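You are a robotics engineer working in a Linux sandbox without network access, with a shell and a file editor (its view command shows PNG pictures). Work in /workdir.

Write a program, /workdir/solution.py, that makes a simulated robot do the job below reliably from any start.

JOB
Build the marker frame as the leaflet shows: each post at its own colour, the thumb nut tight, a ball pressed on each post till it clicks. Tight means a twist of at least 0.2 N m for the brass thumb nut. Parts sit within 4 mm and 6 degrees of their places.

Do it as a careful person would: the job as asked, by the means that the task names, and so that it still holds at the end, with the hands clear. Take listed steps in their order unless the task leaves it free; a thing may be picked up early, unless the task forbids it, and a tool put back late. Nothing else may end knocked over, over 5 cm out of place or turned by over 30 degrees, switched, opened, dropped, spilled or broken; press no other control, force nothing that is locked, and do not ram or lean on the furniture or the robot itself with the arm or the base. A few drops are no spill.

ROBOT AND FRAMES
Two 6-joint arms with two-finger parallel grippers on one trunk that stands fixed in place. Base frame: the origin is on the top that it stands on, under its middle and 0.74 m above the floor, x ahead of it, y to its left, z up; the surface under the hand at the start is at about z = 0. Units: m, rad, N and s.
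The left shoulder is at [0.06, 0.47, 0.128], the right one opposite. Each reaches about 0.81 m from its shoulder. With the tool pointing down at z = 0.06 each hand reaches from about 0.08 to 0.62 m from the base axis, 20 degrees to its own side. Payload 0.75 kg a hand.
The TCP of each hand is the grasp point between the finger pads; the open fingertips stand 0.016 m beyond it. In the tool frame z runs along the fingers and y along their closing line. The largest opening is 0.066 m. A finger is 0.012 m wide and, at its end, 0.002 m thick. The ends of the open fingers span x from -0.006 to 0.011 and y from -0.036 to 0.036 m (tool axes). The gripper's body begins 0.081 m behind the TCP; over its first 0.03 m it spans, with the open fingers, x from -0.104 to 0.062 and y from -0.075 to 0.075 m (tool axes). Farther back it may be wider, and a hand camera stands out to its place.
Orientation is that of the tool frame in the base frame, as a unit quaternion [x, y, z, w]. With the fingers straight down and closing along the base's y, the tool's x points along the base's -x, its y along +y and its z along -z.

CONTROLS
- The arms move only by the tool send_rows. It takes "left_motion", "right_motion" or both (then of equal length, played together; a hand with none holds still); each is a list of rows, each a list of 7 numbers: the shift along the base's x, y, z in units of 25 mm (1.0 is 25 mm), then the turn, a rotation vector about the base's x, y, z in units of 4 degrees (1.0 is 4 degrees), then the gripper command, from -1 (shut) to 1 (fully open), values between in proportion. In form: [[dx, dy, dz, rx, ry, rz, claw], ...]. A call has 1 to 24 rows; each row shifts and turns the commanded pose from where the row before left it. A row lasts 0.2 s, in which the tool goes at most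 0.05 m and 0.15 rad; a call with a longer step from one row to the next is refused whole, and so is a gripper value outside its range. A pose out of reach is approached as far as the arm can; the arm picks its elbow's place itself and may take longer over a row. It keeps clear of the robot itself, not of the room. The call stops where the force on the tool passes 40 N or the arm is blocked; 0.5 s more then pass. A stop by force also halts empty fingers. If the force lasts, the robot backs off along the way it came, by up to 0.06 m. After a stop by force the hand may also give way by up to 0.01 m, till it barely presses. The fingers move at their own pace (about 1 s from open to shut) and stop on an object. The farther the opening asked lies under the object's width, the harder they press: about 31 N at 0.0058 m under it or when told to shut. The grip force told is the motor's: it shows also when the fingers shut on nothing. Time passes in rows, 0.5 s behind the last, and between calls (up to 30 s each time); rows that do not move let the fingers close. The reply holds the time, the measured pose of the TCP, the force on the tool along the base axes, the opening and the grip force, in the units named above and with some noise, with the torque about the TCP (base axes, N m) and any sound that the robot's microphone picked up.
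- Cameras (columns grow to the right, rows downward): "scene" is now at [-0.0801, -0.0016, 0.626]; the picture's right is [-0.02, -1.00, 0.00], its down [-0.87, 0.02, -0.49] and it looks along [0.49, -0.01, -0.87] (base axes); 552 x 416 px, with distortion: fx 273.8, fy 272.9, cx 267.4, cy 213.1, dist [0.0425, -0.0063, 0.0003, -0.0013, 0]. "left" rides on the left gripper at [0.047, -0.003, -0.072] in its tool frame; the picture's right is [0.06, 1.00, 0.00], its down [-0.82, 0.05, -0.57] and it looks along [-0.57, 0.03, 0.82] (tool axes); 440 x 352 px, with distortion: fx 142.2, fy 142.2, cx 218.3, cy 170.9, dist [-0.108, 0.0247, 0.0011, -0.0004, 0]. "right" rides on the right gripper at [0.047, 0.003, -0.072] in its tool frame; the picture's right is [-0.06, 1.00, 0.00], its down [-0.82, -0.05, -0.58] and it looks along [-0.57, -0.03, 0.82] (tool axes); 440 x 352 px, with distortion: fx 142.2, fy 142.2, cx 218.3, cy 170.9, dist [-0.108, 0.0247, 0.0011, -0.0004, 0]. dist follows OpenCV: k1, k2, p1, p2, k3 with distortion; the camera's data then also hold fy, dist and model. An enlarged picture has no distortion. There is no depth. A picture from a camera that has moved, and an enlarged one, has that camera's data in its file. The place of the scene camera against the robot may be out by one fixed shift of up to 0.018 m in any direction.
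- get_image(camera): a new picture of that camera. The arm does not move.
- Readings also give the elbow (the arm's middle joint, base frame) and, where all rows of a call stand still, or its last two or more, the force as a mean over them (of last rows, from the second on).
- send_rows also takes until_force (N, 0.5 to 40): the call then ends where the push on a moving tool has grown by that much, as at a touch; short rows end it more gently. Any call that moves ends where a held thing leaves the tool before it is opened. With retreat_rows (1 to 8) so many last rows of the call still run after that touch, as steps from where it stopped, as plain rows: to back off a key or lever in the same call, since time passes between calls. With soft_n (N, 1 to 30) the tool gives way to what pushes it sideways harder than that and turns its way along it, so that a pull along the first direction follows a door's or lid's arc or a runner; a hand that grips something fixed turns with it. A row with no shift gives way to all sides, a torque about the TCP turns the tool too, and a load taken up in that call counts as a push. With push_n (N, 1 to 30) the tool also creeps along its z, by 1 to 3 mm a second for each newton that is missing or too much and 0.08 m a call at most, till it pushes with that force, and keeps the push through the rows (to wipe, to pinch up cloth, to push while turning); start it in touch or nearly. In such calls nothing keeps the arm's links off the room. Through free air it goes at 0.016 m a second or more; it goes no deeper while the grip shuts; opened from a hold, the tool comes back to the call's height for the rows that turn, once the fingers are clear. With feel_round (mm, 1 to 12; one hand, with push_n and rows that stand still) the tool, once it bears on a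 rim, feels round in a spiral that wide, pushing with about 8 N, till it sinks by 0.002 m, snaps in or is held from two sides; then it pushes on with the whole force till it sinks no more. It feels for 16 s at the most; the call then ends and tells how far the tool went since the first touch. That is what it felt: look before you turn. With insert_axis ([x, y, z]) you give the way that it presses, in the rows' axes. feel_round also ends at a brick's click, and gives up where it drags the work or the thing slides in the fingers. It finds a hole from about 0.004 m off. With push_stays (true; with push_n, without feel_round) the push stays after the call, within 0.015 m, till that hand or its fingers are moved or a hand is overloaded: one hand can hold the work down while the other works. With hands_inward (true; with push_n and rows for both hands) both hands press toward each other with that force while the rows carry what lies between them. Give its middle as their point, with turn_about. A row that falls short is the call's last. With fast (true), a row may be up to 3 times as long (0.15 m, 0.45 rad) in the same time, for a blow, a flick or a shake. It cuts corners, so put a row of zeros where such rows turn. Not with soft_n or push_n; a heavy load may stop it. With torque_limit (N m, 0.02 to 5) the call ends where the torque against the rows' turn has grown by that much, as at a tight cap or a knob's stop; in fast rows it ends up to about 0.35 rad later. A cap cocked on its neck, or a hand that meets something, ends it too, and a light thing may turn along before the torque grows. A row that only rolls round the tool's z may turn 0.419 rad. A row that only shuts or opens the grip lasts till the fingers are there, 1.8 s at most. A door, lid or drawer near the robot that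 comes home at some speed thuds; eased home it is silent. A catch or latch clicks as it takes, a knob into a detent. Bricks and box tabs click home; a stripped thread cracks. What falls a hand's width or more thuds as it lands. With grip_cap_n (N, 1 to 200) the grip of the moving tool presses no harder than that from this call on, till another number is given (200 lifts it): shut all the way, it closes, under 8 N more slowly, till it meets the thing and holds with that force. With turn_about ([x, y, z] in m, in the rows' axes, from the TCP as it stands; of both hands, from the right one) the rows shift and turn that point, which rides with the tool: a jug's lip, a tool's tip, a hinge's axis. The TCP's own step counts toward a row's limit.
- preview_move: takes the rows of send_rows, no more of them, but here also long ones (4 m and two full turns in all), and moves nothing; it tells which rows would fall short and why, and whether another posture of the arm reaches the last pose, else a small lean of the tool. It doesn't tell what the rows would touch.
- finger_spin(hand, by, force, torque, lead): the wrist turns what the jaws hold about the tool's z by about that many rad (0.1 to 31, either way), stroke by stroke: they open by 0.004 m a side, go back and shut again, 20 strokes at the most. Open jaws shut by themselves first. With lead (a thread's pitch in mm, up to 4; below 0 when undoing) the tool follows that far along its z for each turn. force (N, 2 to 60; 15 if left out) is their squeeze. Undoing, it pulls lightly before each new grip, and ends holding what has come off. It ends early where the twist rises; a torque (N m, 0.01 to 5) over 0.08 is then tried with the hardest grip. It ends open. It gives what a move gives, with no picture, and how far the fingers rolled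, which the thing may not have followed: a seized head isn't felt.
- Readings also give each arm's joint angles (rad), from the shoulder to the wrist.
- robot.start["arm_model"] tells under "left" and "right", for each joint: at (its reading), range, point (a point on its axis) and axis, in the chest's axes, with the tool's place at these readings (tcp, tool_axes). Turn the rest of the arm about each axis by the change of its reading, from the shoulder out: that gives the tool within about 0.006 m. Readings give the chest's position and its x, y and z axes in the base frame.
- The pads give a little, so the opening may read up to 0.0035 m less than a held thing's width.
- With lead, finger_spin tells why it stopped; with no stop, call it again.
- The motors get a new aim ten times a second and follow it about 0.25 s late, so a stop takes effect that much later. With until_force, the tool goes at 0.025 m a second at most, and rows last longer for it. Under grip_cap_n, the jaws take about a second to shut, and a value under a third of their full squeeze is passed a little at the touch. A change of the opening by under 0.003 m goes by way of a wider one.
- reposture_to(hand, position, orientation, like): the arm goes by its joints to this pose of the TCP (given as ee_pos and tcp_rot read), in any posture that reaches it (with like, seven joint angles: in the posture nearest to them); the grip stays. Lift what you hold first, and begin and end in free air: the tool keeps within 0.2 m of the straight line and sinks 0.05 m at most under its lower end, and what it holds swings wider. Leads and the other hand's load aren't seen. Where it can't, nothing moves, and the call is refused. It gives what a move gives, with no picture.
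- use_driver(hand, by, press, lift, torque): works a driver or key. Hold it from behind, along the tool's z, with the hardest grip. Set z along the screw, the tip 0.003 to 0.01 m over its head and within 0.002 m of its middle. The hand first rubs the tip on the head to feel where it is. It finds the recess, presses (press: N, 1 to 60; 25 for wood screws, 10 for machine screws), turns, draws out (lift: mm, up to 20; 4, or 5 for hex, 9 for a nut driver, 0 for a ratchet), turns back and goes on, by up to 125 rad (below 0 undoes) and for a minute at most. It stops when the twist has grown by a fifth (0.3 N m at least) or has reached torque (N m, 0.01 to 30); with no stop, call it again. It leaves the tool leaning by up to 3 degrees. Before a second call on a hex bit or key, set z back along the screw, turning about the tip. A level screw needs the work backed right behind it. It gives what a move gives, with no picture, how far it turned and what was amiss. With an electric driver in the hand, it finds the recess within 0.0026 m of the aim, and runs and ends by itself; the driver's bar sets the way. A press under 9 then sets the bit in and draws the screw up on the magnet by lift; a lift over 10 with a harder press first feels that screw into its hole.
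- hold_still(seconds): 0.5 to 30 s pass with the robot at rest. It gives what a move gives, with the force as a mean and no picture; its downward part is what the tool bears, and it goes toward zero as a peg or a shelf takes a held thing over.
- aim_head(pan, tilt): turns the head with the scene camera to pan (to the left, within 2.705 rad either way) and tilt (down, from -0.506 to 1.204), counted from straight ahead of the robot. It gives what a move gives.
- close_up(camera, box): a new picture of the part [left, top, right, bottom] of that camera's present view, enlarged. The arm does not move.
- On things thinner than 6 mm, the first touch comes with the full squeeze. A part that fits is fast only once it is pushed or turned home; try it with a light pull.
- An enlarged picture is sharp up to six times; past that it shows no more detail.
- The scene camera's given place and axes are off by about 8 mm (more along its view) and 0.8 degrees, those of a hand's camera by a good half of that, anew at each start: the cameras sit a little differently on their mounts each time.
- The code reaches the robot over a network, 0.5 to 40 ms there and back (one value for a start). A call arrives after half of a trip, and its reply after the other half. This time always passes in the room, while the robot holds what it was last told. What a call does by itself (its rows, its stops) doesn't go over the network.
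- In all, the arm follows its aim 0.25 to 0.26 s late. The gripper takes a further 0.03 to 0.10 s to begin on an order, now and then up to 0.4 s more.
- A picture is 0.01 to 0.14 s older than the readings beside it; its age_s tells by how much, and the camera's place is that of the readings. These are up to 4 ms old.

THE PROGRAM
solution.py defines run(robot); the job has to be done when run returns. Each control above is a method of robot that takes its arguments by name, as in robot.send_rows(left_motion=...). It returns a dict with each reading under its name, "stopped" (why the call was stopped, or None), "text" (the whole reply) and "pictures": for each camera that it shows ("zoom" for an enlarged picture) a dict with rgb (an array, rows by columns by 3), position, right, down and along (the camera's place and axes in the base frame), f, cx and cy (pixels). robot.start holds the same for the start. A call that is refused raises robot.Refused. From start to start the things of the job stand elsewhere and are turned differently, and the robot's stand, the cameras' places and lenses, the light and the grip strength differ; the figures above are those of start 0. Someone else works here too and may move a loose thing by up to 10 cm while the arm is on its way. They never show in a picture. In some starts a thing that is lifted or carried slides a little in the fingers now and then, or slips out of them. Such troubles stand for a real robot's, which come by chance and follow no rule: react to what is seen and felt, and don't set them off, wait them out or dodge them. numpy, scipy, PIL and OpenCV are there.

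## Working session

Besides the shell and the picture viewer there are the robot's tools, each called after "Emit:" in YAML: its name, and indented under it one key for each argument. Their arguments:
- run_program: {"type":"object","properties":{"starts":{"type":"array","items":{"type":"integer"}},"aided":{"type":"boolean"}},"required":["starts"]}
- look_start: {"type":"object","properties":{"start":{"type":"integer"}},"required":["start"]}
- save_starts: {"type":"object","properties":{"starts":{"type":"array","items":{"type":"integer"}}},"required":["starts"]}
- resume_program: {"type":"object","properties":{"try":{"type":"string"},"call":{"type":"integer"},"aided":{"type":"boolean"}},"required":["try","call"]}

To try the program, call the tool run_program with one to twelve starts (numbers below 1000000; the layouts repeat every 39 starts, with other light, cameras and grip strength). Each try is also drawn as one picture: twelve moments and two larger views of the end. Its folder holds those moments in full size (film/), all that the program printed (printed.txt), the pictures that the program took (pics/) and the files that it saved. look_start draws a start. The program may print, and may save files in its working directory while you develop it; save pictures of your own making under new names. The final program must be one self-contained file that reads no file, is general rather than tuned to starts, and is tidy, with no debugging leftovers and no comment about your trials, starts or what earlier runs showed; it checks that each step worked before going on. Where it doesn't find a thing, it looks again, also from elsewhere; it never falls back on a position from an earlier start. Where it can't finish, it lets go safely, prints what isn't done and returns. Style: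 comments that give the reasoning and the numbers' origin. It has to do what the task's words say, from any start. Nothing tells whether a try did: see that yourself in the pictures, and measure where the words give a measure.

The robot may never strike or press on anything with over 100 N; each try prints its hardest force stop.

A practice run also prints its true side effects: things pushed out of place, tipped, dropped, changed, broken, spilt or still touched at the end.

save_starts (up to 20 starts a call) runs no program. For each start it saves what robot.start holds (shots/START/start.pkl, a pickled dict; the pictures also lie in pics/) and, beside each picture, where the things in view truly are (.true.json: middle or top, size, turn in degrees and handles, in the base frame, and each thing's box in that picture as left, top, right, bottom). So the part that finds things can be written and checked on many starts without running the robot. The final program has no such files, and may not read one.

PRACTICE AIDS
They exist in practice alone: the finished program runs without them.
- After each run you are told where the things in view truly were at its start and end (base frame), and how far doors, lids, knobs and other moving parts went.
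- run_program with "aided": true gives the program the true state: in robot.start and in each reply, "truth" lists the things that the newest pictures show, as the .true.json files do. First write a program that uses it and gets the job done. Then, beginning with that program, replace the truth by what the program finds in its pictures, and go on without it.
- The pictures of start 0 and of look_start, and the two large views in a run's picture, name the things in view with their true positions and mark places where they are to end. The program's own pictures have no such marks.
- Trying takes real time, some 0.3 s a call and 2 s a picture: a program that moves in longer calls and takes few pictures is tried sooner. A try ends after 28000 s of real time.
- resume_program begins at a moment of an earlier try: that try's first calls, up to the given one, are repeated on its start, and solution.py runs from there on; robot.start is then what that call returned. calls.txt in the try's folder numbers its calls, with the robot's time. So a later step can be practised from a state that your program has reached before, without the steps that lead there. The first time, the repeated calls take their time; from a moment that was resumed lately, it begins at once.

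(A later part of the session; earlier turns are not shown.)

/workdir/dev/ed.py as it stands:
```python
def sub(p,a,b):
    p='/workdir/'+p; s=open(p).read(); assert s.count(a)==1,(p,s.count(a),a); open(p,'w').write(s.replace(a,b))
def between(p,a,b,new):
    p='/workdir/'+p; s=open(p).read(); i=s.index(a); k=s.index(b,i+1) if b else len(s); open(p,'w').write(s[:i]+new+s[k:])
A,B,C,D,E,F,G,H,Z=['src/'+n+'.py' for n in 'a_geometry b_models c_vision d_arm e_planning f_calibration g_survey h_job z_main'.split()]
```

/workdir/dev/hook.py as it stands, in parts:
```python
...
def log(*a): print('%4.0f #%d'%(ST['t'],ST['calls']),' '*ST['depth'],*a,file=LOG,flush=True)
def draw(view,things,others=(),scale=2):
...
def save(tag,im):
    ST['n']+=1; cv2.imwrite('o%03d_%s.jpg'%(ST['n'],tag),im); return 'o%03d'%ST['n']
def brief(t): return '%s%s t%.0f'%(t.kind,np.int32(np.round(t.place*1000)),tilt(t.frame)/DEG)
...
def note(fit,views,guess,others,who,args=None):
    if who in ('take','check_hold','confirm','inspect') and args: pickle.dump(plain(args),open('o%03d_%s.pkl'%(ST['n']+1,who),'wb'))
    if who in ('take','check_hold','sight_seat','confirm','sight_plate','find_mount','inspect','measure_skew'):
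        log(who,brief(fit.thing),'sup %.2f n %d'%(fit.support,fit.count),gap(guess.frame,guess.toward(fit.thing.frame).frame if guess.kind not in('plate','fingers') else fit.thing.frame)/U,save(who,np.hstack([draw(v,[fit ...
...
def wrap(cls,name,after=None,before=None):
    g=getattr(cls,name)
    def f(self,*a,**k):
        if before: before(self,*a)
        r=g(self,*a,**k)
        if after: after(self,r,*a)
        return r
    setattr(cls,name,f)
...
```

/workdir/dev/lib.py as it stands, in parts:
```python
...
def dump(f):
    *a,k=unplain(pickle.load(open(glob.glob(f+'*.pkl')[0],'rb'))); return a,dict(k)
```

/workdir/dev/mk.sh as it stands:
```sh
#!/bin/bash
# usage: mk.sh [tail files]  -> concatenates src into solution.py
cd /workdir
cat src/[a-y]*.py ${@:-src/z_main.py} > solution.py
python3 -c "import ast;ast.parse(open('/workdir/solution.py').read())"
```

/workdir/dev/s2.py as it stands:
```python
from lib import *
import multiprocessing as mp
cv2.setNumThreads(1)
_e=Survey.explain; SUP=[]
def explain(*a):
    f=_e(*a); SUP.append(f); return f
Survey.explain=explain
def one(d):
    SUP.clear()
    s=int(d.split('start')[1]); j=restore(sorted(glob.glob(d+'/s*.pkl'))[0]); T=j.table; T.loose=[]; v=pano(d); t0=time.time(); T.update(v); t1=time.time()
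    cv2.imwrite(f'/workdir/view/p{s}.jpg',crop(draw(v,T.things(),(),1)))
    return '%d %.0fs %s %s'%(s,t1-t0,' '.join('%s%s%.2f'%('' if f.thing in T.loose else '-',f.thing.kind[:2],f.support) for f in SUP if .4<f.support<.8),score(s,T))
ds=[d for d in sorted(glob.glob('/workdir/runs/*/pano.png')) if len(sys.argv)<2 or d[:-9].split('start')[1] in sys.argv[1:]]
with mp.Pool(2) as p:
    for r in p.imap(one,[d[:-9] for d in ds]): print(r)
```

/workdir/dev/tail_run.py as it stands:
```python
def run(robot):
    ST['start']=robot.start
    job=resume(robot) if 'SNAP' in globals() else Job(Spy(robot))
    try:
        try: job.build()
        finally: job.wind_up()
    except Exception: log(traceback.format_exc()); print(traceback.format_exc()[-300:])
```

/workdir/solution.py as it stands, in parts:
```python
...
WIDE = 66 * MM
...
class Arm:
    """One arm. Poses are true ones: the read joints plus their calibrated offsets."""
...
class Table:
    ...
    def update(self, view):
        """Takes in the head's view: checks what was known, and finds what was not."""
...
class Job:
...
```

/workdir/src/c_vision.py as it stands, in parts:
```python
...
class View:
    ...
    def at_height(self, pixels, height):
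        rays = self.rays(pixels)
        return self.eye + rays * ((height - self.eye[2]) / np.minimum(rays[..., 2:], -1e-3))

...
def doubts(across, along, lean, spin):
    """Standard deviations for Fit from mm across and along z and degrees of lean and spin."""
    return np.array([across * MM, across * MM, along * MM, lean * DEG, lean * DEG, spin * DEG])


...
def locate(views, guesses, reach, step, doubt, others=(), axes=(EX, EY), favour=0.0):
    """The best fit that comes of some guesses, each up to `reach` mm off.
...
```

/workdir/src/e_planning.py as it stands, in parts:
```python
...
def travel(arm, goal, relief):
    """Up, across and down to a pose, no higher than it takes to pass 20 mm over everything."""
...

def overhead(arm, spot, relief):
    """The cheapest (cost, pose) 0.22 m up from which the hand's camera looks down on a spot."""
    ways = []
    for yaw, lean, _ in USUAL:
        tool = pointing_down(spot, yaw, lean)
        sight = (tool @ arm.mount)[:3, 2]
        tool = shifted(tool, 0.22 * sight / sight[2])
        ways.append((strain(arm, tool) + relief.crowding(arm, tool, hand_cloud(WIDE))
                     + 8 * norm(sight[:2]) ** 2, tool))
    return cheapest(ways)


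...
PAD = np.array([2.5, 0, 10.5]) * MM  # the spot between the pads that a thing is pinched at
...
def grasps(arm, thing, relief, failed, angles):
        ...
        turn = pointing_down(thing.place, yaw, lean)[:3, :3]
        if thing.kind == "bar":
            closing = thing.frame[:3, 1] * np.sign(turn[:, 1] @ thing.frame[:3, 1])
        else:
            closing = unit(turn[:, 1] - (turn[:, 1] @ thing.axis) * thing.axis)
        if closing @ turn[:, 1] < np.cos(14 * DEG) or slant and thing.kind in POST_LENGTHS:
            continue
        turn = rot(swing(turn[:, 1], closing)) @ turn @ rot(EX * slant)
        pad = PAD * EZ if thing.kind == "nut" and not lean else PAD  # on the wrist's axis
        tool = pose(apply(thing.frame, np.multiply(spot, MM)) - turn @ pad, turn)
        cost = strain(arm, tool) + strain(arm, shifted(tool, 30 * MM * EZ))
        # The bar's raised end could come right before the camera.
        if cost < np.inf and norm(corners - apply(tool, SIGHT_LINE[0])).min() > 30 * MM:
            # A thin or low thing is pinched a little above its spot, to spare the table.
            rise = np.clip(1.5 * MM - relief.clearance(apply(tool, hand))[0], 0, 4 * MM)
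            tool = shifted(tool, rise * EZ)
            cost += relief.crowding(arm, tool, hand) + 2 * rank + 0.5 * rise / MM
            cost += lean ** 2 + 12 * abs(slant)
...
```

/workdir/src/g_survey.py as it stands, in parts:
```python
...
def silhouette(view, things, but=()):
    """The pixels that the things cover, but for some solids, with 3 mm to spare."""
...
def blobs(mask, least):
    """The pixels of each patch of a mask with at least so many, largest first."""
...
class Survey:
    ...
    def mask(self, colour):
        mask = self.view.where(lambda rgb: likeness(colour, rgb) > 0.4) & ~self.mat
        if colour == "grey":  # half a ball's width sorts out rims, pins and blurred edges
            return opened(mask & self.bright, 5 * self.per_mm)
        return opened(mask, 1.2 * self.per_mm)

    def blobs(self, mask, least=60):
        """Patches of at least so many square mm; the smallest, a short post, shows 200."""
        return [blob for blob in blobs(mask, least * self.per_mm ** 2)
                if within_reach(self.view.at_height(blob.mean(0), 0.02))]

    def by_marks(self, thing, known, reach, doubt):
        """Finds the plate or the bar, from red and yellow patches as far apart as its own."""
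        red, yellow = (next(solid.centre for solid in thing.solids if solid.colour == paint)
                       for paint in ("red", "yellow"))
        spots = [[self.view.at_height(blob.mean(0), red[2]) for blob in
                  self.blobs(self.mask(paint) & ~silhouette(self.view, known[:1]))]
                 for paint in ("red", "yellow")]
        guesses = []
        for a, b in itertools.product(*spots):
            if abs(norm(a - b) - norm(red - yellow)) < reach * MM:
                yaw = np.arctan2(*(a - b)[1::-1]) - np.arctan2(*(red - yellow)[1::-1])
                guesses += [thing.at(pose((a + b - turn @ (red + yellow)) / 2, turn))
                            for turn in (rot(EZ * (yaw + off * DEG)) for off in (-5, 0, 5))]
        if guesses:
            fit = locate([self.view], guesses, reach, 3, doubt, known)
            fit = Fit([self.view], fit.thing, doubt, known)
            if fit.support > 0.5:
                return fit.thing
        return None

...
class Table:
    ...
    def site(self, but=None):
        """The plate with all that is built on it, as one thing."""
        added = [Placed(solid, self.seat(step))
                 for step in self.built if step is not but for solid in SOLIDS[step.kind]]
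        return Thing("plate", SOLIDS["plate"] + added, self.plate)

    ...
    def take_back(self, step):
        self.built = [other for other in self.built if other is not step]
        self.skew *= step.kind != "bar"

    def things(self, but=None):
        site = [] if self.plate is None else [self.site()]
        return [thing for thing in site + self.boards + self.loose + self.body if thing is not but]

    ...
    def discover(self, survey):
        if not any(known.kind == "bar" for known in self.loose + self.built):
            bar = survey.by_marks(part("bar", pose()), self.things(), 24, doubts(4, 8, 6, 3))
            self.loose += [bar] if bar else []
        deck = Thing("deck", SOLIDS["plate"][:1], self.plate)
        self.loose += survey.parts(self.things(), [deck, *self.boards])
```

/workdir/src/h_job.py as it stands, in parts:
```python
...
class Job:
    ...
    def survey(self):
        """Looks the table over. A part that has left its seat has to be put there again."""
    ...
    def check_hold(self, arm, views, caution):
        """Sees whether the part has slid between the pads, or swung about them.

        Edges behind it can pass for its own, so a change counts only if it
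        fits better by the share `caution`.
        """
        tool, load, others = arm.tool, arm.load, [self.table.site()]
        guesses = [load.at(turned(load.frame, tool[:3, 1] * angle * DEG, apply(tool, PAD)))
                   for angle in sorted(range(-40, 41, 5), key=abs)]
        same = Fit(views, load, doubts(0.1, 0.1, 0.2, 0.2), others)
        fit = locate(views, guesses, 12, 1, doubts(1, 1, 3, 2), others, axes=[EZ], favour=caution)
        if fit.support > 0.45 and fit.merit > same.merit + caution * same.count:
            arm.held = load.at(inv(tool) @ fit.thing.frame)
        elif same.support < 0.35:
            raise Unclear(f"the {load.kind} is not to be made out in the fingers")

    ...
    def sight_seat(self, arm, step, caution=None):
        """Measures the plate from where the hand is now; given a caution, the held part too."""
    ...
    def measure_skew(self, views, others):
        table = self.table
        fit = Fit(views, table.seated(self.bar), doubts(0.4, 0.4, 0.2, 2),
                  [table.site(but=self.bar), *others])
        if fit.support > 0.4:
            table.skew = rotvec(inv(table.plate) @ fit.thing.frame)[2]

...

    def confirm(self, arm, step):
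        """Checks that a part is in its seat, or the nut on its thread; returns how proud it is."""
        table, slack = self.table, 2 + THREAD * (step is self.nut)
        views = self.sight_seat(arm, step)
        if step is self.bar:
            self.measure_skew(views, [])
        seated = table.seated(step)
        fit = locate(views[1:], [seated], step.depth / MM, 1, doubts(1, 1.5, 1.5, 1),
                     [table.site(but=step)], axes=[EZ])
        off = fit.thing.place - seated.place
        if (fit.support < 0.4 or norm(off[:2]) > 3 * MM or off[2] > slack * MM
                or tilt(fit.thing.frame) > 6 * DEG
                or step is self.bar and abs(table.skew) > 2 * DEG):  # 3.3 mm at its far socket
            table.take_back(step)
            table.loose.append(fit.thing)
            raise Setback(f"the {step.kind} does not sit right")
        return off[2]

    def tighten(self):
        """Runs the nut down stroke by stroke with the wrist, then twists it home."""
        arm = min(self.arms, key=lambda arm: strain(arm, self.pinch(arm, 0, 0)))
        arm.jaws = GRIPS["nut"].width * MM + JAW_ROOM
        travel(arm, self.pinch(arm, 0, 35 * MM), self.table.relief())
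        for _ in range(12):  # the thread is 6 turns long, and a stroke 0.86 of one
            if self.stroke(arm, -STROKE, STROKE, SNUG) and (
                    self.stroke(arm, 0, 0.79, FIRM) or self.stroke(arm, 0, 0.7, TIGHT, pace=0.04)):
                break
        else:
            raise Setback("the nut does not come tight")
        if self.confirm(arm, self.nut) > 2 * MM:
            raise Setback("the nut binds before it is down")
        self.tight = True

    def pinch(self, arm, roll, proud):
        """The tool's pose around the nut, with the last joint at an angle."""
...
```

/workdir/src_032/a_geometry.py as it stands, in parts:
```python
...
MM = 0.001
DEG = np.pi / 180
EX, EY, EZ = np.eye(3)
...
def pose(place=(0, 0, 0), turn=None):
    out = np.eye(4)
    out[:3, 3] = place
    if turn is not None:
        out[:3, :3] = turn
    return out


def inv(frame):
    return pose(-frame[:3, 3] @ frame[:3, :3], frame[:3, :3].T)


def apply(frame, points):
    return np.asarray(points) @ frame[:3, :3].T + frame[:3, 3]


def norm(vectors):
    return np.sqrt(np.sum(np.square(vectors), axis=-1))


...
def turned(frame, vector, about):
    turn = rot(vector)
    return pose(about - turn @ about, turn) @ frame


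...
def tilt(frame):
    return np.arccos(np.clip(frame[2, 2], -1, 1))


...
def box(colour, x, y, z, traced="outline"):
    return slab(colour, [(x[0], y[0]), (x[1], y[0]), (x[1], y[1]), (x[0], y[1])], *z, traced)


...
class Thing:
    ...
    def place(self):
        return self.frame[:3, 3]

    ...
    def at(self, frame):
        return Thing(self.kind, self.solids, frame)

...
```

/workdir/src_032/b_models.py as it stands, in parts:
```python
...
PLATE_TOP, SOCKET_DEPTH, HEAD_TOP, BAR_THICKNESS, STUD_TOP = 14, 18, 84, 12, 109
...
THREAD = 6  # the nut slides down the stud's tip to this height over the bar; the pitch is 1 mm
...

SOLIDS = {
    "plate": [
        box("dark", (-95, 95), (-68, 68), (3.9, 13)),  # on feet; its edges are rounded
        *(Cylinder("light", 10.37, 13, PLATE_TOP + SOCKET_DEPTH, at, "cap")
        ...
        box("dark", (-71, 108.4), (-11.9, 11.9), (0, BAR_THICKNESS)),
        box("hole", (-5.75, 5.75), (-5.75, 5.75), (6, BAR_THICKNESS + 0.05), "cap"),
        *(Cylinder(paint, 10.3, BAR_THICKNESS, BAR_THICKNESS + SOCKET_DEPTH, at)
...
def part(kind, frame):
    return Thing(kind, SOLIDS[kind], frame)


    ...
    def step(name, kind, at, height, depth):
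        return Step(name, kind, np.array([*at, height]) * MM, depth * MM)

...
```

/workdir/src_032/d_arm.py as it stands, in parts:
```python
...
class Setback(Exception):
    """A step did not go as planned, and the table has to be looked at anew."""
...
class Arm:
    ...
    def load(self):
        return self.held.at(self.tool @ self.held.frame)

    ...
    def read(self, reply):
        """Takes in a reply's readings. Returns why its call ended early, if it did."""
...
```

```bash
cd /workdir/dev; cat > e.py <<'EOF'
from ed import *
sub(B,'box("hole", (-5.75','box("shiny", (-5.75')
for p in (B,C):
    p='/workdir/'+p; s=open(p).read().replace('"shiny"','"varied"'); open(p,'w').write(s)
sub(B,"\nSOLIDS = {\n","\n# \"varied\" is bright metal or a through hole: it may look lighter or darker than what is around.\nSOLIDS = {\n")
between(H,"    def confirm(self","    def tighten(self",'''    def confirm(self, arm, step):
        """Checks that a part is in its seat, or the nut on its thread; returns how proud it is."""
        table = self.table
        _, view = self.sight_seat(arm, step)
        thing, sits = self.judge(step, [view])
        if not sits and step is not self.nut:  # one view may mislead, so one from elsewhere is added
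            relief, plate = table.relief(), table.plate
            cost, tool = overhead(arm, table.seated(step).place, 0.13, relief)
            if cost < np.inf:
                travel(arm, tool, relief)
                _, other = self.sight_seat(arm, step)
                view.frame = table.plate @ inv(plate) @ view.frame
                thing, sits = self.judge(step, [view, other])
        if not sits:
            table.take_back(step)
            table.loose.append(thing)
            raise Setback(f"the {step.kind} does not sit right")
        return (thing.place - table.seated(step).place)[2]

    def judge(self, step, views):
        """The part as the views show it, and whether that is well within the job's 4 mm and 6 degrees."""
        table = self.table
        if step is self.bar:
            self.measure_skew(views, [])
        seated = table.seated(step)
        fit = locate(views, [seated], step.depth / MM, 1, doubts(1, 1.5, 1.5, 1),
                     [table.site(but=step)], axes=[EZ])
        off = fit.thing.place - seated.place
        slack = (THREAD + 2) * MM if step is self.nut else min(step.depth / 2, 3 * MM)
        askew = step is self.bar and abs(table.skew) > 2 * DEG  # 3.3 mm at its far socket
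        return fit.thing, (fit.support > 0.4 and norm(off[:2]) < 3 * MM and off[2] < slack
                           and tilt(fit.thing.frame) < 6 * DEG and not askew)

''')
sub(H,"overhead(arm, spot, relief)","overhead(arm, spot, 0.22, relief)")
sub(E,"def overhead(arm, spot, relief):\n    \"\"\"The cheapest (cost, pose) 0.22 m up from which the hand's camera looks down on a spot.\"\"\"","def overhead(arm, spot, height, relief):\n    \"\"\"The cheapest (cost, pose) at a height over a spot from which the hand's camera looks at it.\"\"\"")
sub(E,"0.22 * sight / sight[2]","height * sight / sight[2]")
# a bar left on the plate's head
sub(G,'''        red, yellow = (next(solid.centre for solid in thing.solids if solid.colour == paint)
                       for paint in ("red", "yellow"))
        spots = [[self.view.at_height(blob.mean(0), red[2]) for blob in''','''        red, yellow = (next(solid.centre for solid in thing.solids if solid.colour == paint)
                       for paint in ("red", "yellow"))
        spots = [[self.view.at_height(blob.mean(0), thing.place[2] + red[2]) for blob in''')
EOF
python3 e.py; grep -n "by_marks" -r ../src
```

```text
../src/g_survey.py:126:    def by_marks(self, thing, known, reach, doubt):
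../src/g_survey.py:262:        site = fit.thing if fit.support > 0.5 else survey.by_marks(fit.thing, [], 42, doubt)
../src/g_survey.py:274:            bar = survey.by_marks(part("bar", pose()), self.things(), 24, doubts(4, 8, 6, 3))
../src/h_job.py:41:            site = Survey(view).by_marks(self.table.site(), [], 30, doubts(4, 12, 2, 2))
```

```bash
cd /workdir/dev; cat > e.py <<'EOF'
from ed import *
between(G,"    def by_marks(self","        guesses = []",'''    def by_marks(self, thing, known, reach, doubt, height=0.0):
        """Finds the plate or the bar, from red and yellow patches as far apart as its own."""
        marks, spots = [], []
        for paint in ("red", "yellow"):
            marks.append(next(solid.centre for solid in thing.solids if solid.colour == paint))
            unpainted = [solid for other in known for solid in other.solids if solid.colour != paint]
            patches = self.blobs(self.mask(paint) & ~silhouette(self.view, known, but=unpainted))
            spots.append([self.view.at_height(patch.mean(0), height + marks[-1][2]) for patch in patches])
        red, yellow = marks
''')
between(G,'''        if not any(known.kind == "bar" for known''',"        deck = ",'''        for height in (0, HEAD_TOP * MM):  # the bar may have been left on top of the plate
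            if not any(known.kind == "bar" for known in self.loose + self.built):
                bar = survey.by_marks(part("bar", pose()), self.things(), 24, doubts(4, 8, 6, 3), height)
                self.loose += [bar] if bar else []
''')
# a ball is held deeper
sub(E,'''        pad = PAD * EZ if thing.kind == "nut" and not lean else PAD  # on the wrist's axis
''','''        # The nut goes on the wrist's axis, and a ball deep in, as it touches each pad in one point.
        pad = {"nut": PAD if lean else PAD * EZ, "ball": PAD - 4 * MM * EZ}.get(thing.kind, PAD)
''')
sub(H,'''        guesses = [load.at(turned(load.frame, tool[:3, 1] * angle * DEG, apply(tool, PAD)))
''','''        pivot = load.place if load.kind == "ball" else apply(tool, PAD)
        guesses = [load.at(turned(load.frame, tool[:3, 1] * angle * DEG, pivot))
''')
EOF
python3 e.py; timeout 300 python3 s2.py; ls ../runs/032_start20/pics | sed -n '1,3p'; ls ../runs/032_start20/s*.pkl | tr '\n' ' '; sed -n '675,692p' ../runs/032_start20/calls.txt; cat emb.py
```

```text
12 3s bl0.79 ye0.63 ye0.77 ba0.70 ba0.79 worst 5.8 
14 4s ye0.79 ba0.71 ba0.79 ba0.79 worst 2.1 
19 3s ba0.70 ba0.79 worst 2.1 
2 3s nu0.78 ye0.77 ba0.65 worst 4.5 
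21 3s bl0.71 ye0.67 ba0.63 ba0.66 worst 2.4 
24 3s bl0.73 bl0.76 ye0.74 ye0.75 ba0.66 ba0.76 ba0.68 worst 3.3 
26 3s bl0.76 bl0.73 ye0.74 ba0.72 ba0.74 ba0.58 worst 5.1 
30 3s bl0.71 bl0.74 ye0.77 ye0.64 ba0.74 ba0.74 ba0.56 worst 2.5 EXTRA ball[ 443 -619   12] t125
32 3s ba0.52 ba0.75 worst 1.8 
33 3s bl0.71 ba0.77 ba0.79 ba0.77 ba0.76 ba0.79 ba0.76 worst 3.1 
6 3s ba0.67 ba0.79 worst 5.0 
9 3s ba0.72 ba0.79 ba0.74 ba0.79 worst 4.2 
000_left.json
000_left.png
000_right.json
../runs/032_start20/s0119.pkl ../runs/032_start20/s0173.pkl ../runs/032_start20/s0225.pkl ../runs/032_start20/s0280.pkl ../runs/032_start20/s0338.pkl ../runs/032_start20/s0399.pkl ../runs/032_start20/s0458.pkl ../runs/032_start20/s0511.pkl ../runs/032_start20/s0570.pkl ../runs/032_start20/s0630.pkl ../runs/032_start20/s0690.pkl ../runs/032_start20/s0714.pkl ../runs/032_start20/s0866.pkl ../runs/032_start20/s1017.pkl ../runs/032_start20/s1165.pkl ../runs/032_start20/s1318.pkl ../runs/032_start20/s1464.pkl 675 682.0 s send_rows
676 682.0 s close_up
677 682.0 s close_up
678 682.0 s close_up
679 682.0 s close_up
680 682.1 s close_up
681 682.1 s close_up
682 682.1 s close_up
683 682.1 s close_up
684 682.2 s close_up
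685 682.2 s close_up
686 682.2 s close_up
687 682.2 s close_up
688 682.2 s close_up
689 682.3 s close_up
690 682.3 s close_up
691 689.4 s send_rows
692 693.9 s send_rows
import sys,zlib,base64
b=base64.b85encode(zlib.compress(open(sys.argv[1],'rb').read(),9)).decode()
open('/workdir/dev/_snap.py','w').write('import zlib,base64\nSNAP=pickle.loads(zlib.decompress(base64.b85decode(%r)))\n'%b+'''
def resume(robot):
    S=SNAP; spy=Spy(robot); now=robot.start
    spy.start=ST['start']={**S['start'],'pictures':{k:{**p,'rgb':np.zeros((352,440,3) if k in('left','right') else (416,552,3),np.uint8)} for k,p in S['cam'].items()}}
    global finger_shot
    fs=finger_shot; finger_shot=lambda a:None; j=Job(spy); finger_shot=fs
    for a,d in zip(j.arms,S['arms']):
        d.pop('limits'); vars(a).update(d); a.held=None; was=a.joints
        if a.side+'_ee_pos' in now: a.read(now)
        if norm(was-a.joints)>.02: a.aim=a.joints
        a.held=d['held'] and part(*d['held'])
    t=j.table; t.plate=S['plate']; t.built=[j.steps[i] for i in S['built']]
    t.loose=[part(*x) for x in S['loose']]; t.boards=[Thing(k,[Prism('wood',c[:4]/MM,c[4:]/MM)],F) for k,c,F in S['boards']]; t.clutter=np.float32(S['clutter']/500); j.tight=S['tight']; t.skew=S.get('skew',0)
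    j.calibrated=True; j.head.picture=spy.start['pictures']['head']; j.head.camera=View(j.head.picture); j.head.camera.frame,j.head.gains=S['head']
    return j
''')
```

```bash
cd /workdir/dev; cat >> hook.py <<'EOF'
_follow=Arm.follow
def _f(self,path):
    aim0=self.aim
    try: return _follow(self,path)
    except Setback as e:
        if 'stopped' in str(e): pickle.dump((self.side,aim0,path-self.offsets,self.joints,ST['last']['text']),open('stop%04d.pkl'%ST['calls'],'wb'))
        raise
Arm.follow=_f
EOF
cat > faults.py <<'EOF'
FL={'plan':None,'arm':None}
def _faults(j):
    if FL['plan'] is None:
        r=FL['rng']=np.random.default_rng(int(abs(sum(ST['start']['left_ee_pos']))*1e6)+SEED)
        FL['plan']={int(i):('drop' if k<NDROP else 'alarm' if k==NDROP else 'search') for k,i in enumerate(r.choice(15,NDROP+2,replace=False,p=np.array([2,1,1,1,1,1,1,1,1,2,2,1,1,1,1])/18))}
        log('FAULTS',FL['plan'])
    return FL['plan'].get(len(j.table.built))
_seat=Job.seat
def _s(j,arm,step):
    if _faults(j)=='drop': del FL['plan'][len(j.table.built)]; FL['arm']=arm
    if _faults(j)=='alarm': del FL['plan'][len(j.table.built)]; FL['alarm']=int(FL['rng'].integers(1,3))
    return _seat(j,arm,step)
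Job.seat=_s
_judge=Job.judge
def _j(j,step,views):
    t,ok=_judge(j,step,views)
    if FL.get('alarm'): FL['alarm']-=1; log('FAULT alarm',ok); ok=False
    return t,ok
Job.judge=_j
_plan=Job.plan
def _p(j,step):
    if _faults(j)=='search':
        del FL['plan'][len(j.table.built)]; log('FAULT search',[brief(t) for t in j.table.loose if t.kind==step.kind]); j.table.loose=[t for t in j.table.loose if t.kind!=step.kind]
    return _plan(j,step)
Job.plan=_p
_send=Arm.send
def _sd(self,steps,**k):
    if FL['arm'] is self:
        FL['arm']=None; n=int(FL['rng'].integers(0,len(steps)))
        if n: _send(self,steps[:n])
        log('FAULT drop',brief(self.load))
        for w in (self.width+.006,0): self.robot.send_rows(**{self.side+'_motion':[[0]*6+[float(2*w/WIDE-1)]]})
        steps=steps[n:]
    return _send(self,steps,**k)
Arm.send=_sd
def _disc(t,r,survey):
    if survey.view.riders: log('found',' '.join(brief(x) for x in t.loose if x not in FL['had']),save('search',draw(survey.view,t.things()[:-3],(),1.5)))
wrap(Table,'discover',_disc,lambda t,s:FL.update(had=list(t.loose)))
SEED=0; NDROP=3
EOF
sed -i "s/'take','check_hold','confirm','inspect'/'take','check_hold','judge'/; s/'sight_seat','confirm','sight_plate'/'sight_seat','judge','sight_plate'/" hook.py; grep -n judge hook.py | cut -c1-120; cd ..; dev/mk.sh dev/hook.py dev/faults.py dev/tail_run.py; python3 -m pyflakes solution.py 2>&1 | head; cd dev; timeout 500 python3 p6.py 0 19 30 12 2>&1
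```

```text
24:    if who in ('take','check_hold','judge') and args: pickle.dump(plain(args),open('o%03d_%s.pkl'%(ST['n']+1,who),'wb
25:    if who in ('take','check_hold','sight_seat','judge','sight_plate','find_mount','inspect','measure_skew'):
python3.13: No module named pyflakes
0 12s barR6/-25 nutR11/-12>
19 44s levL20/155> levL9/45 nutR12/-25> balR13/119>
30 8s balR17/146> balL7/62
12 14s nutR9/12>
```

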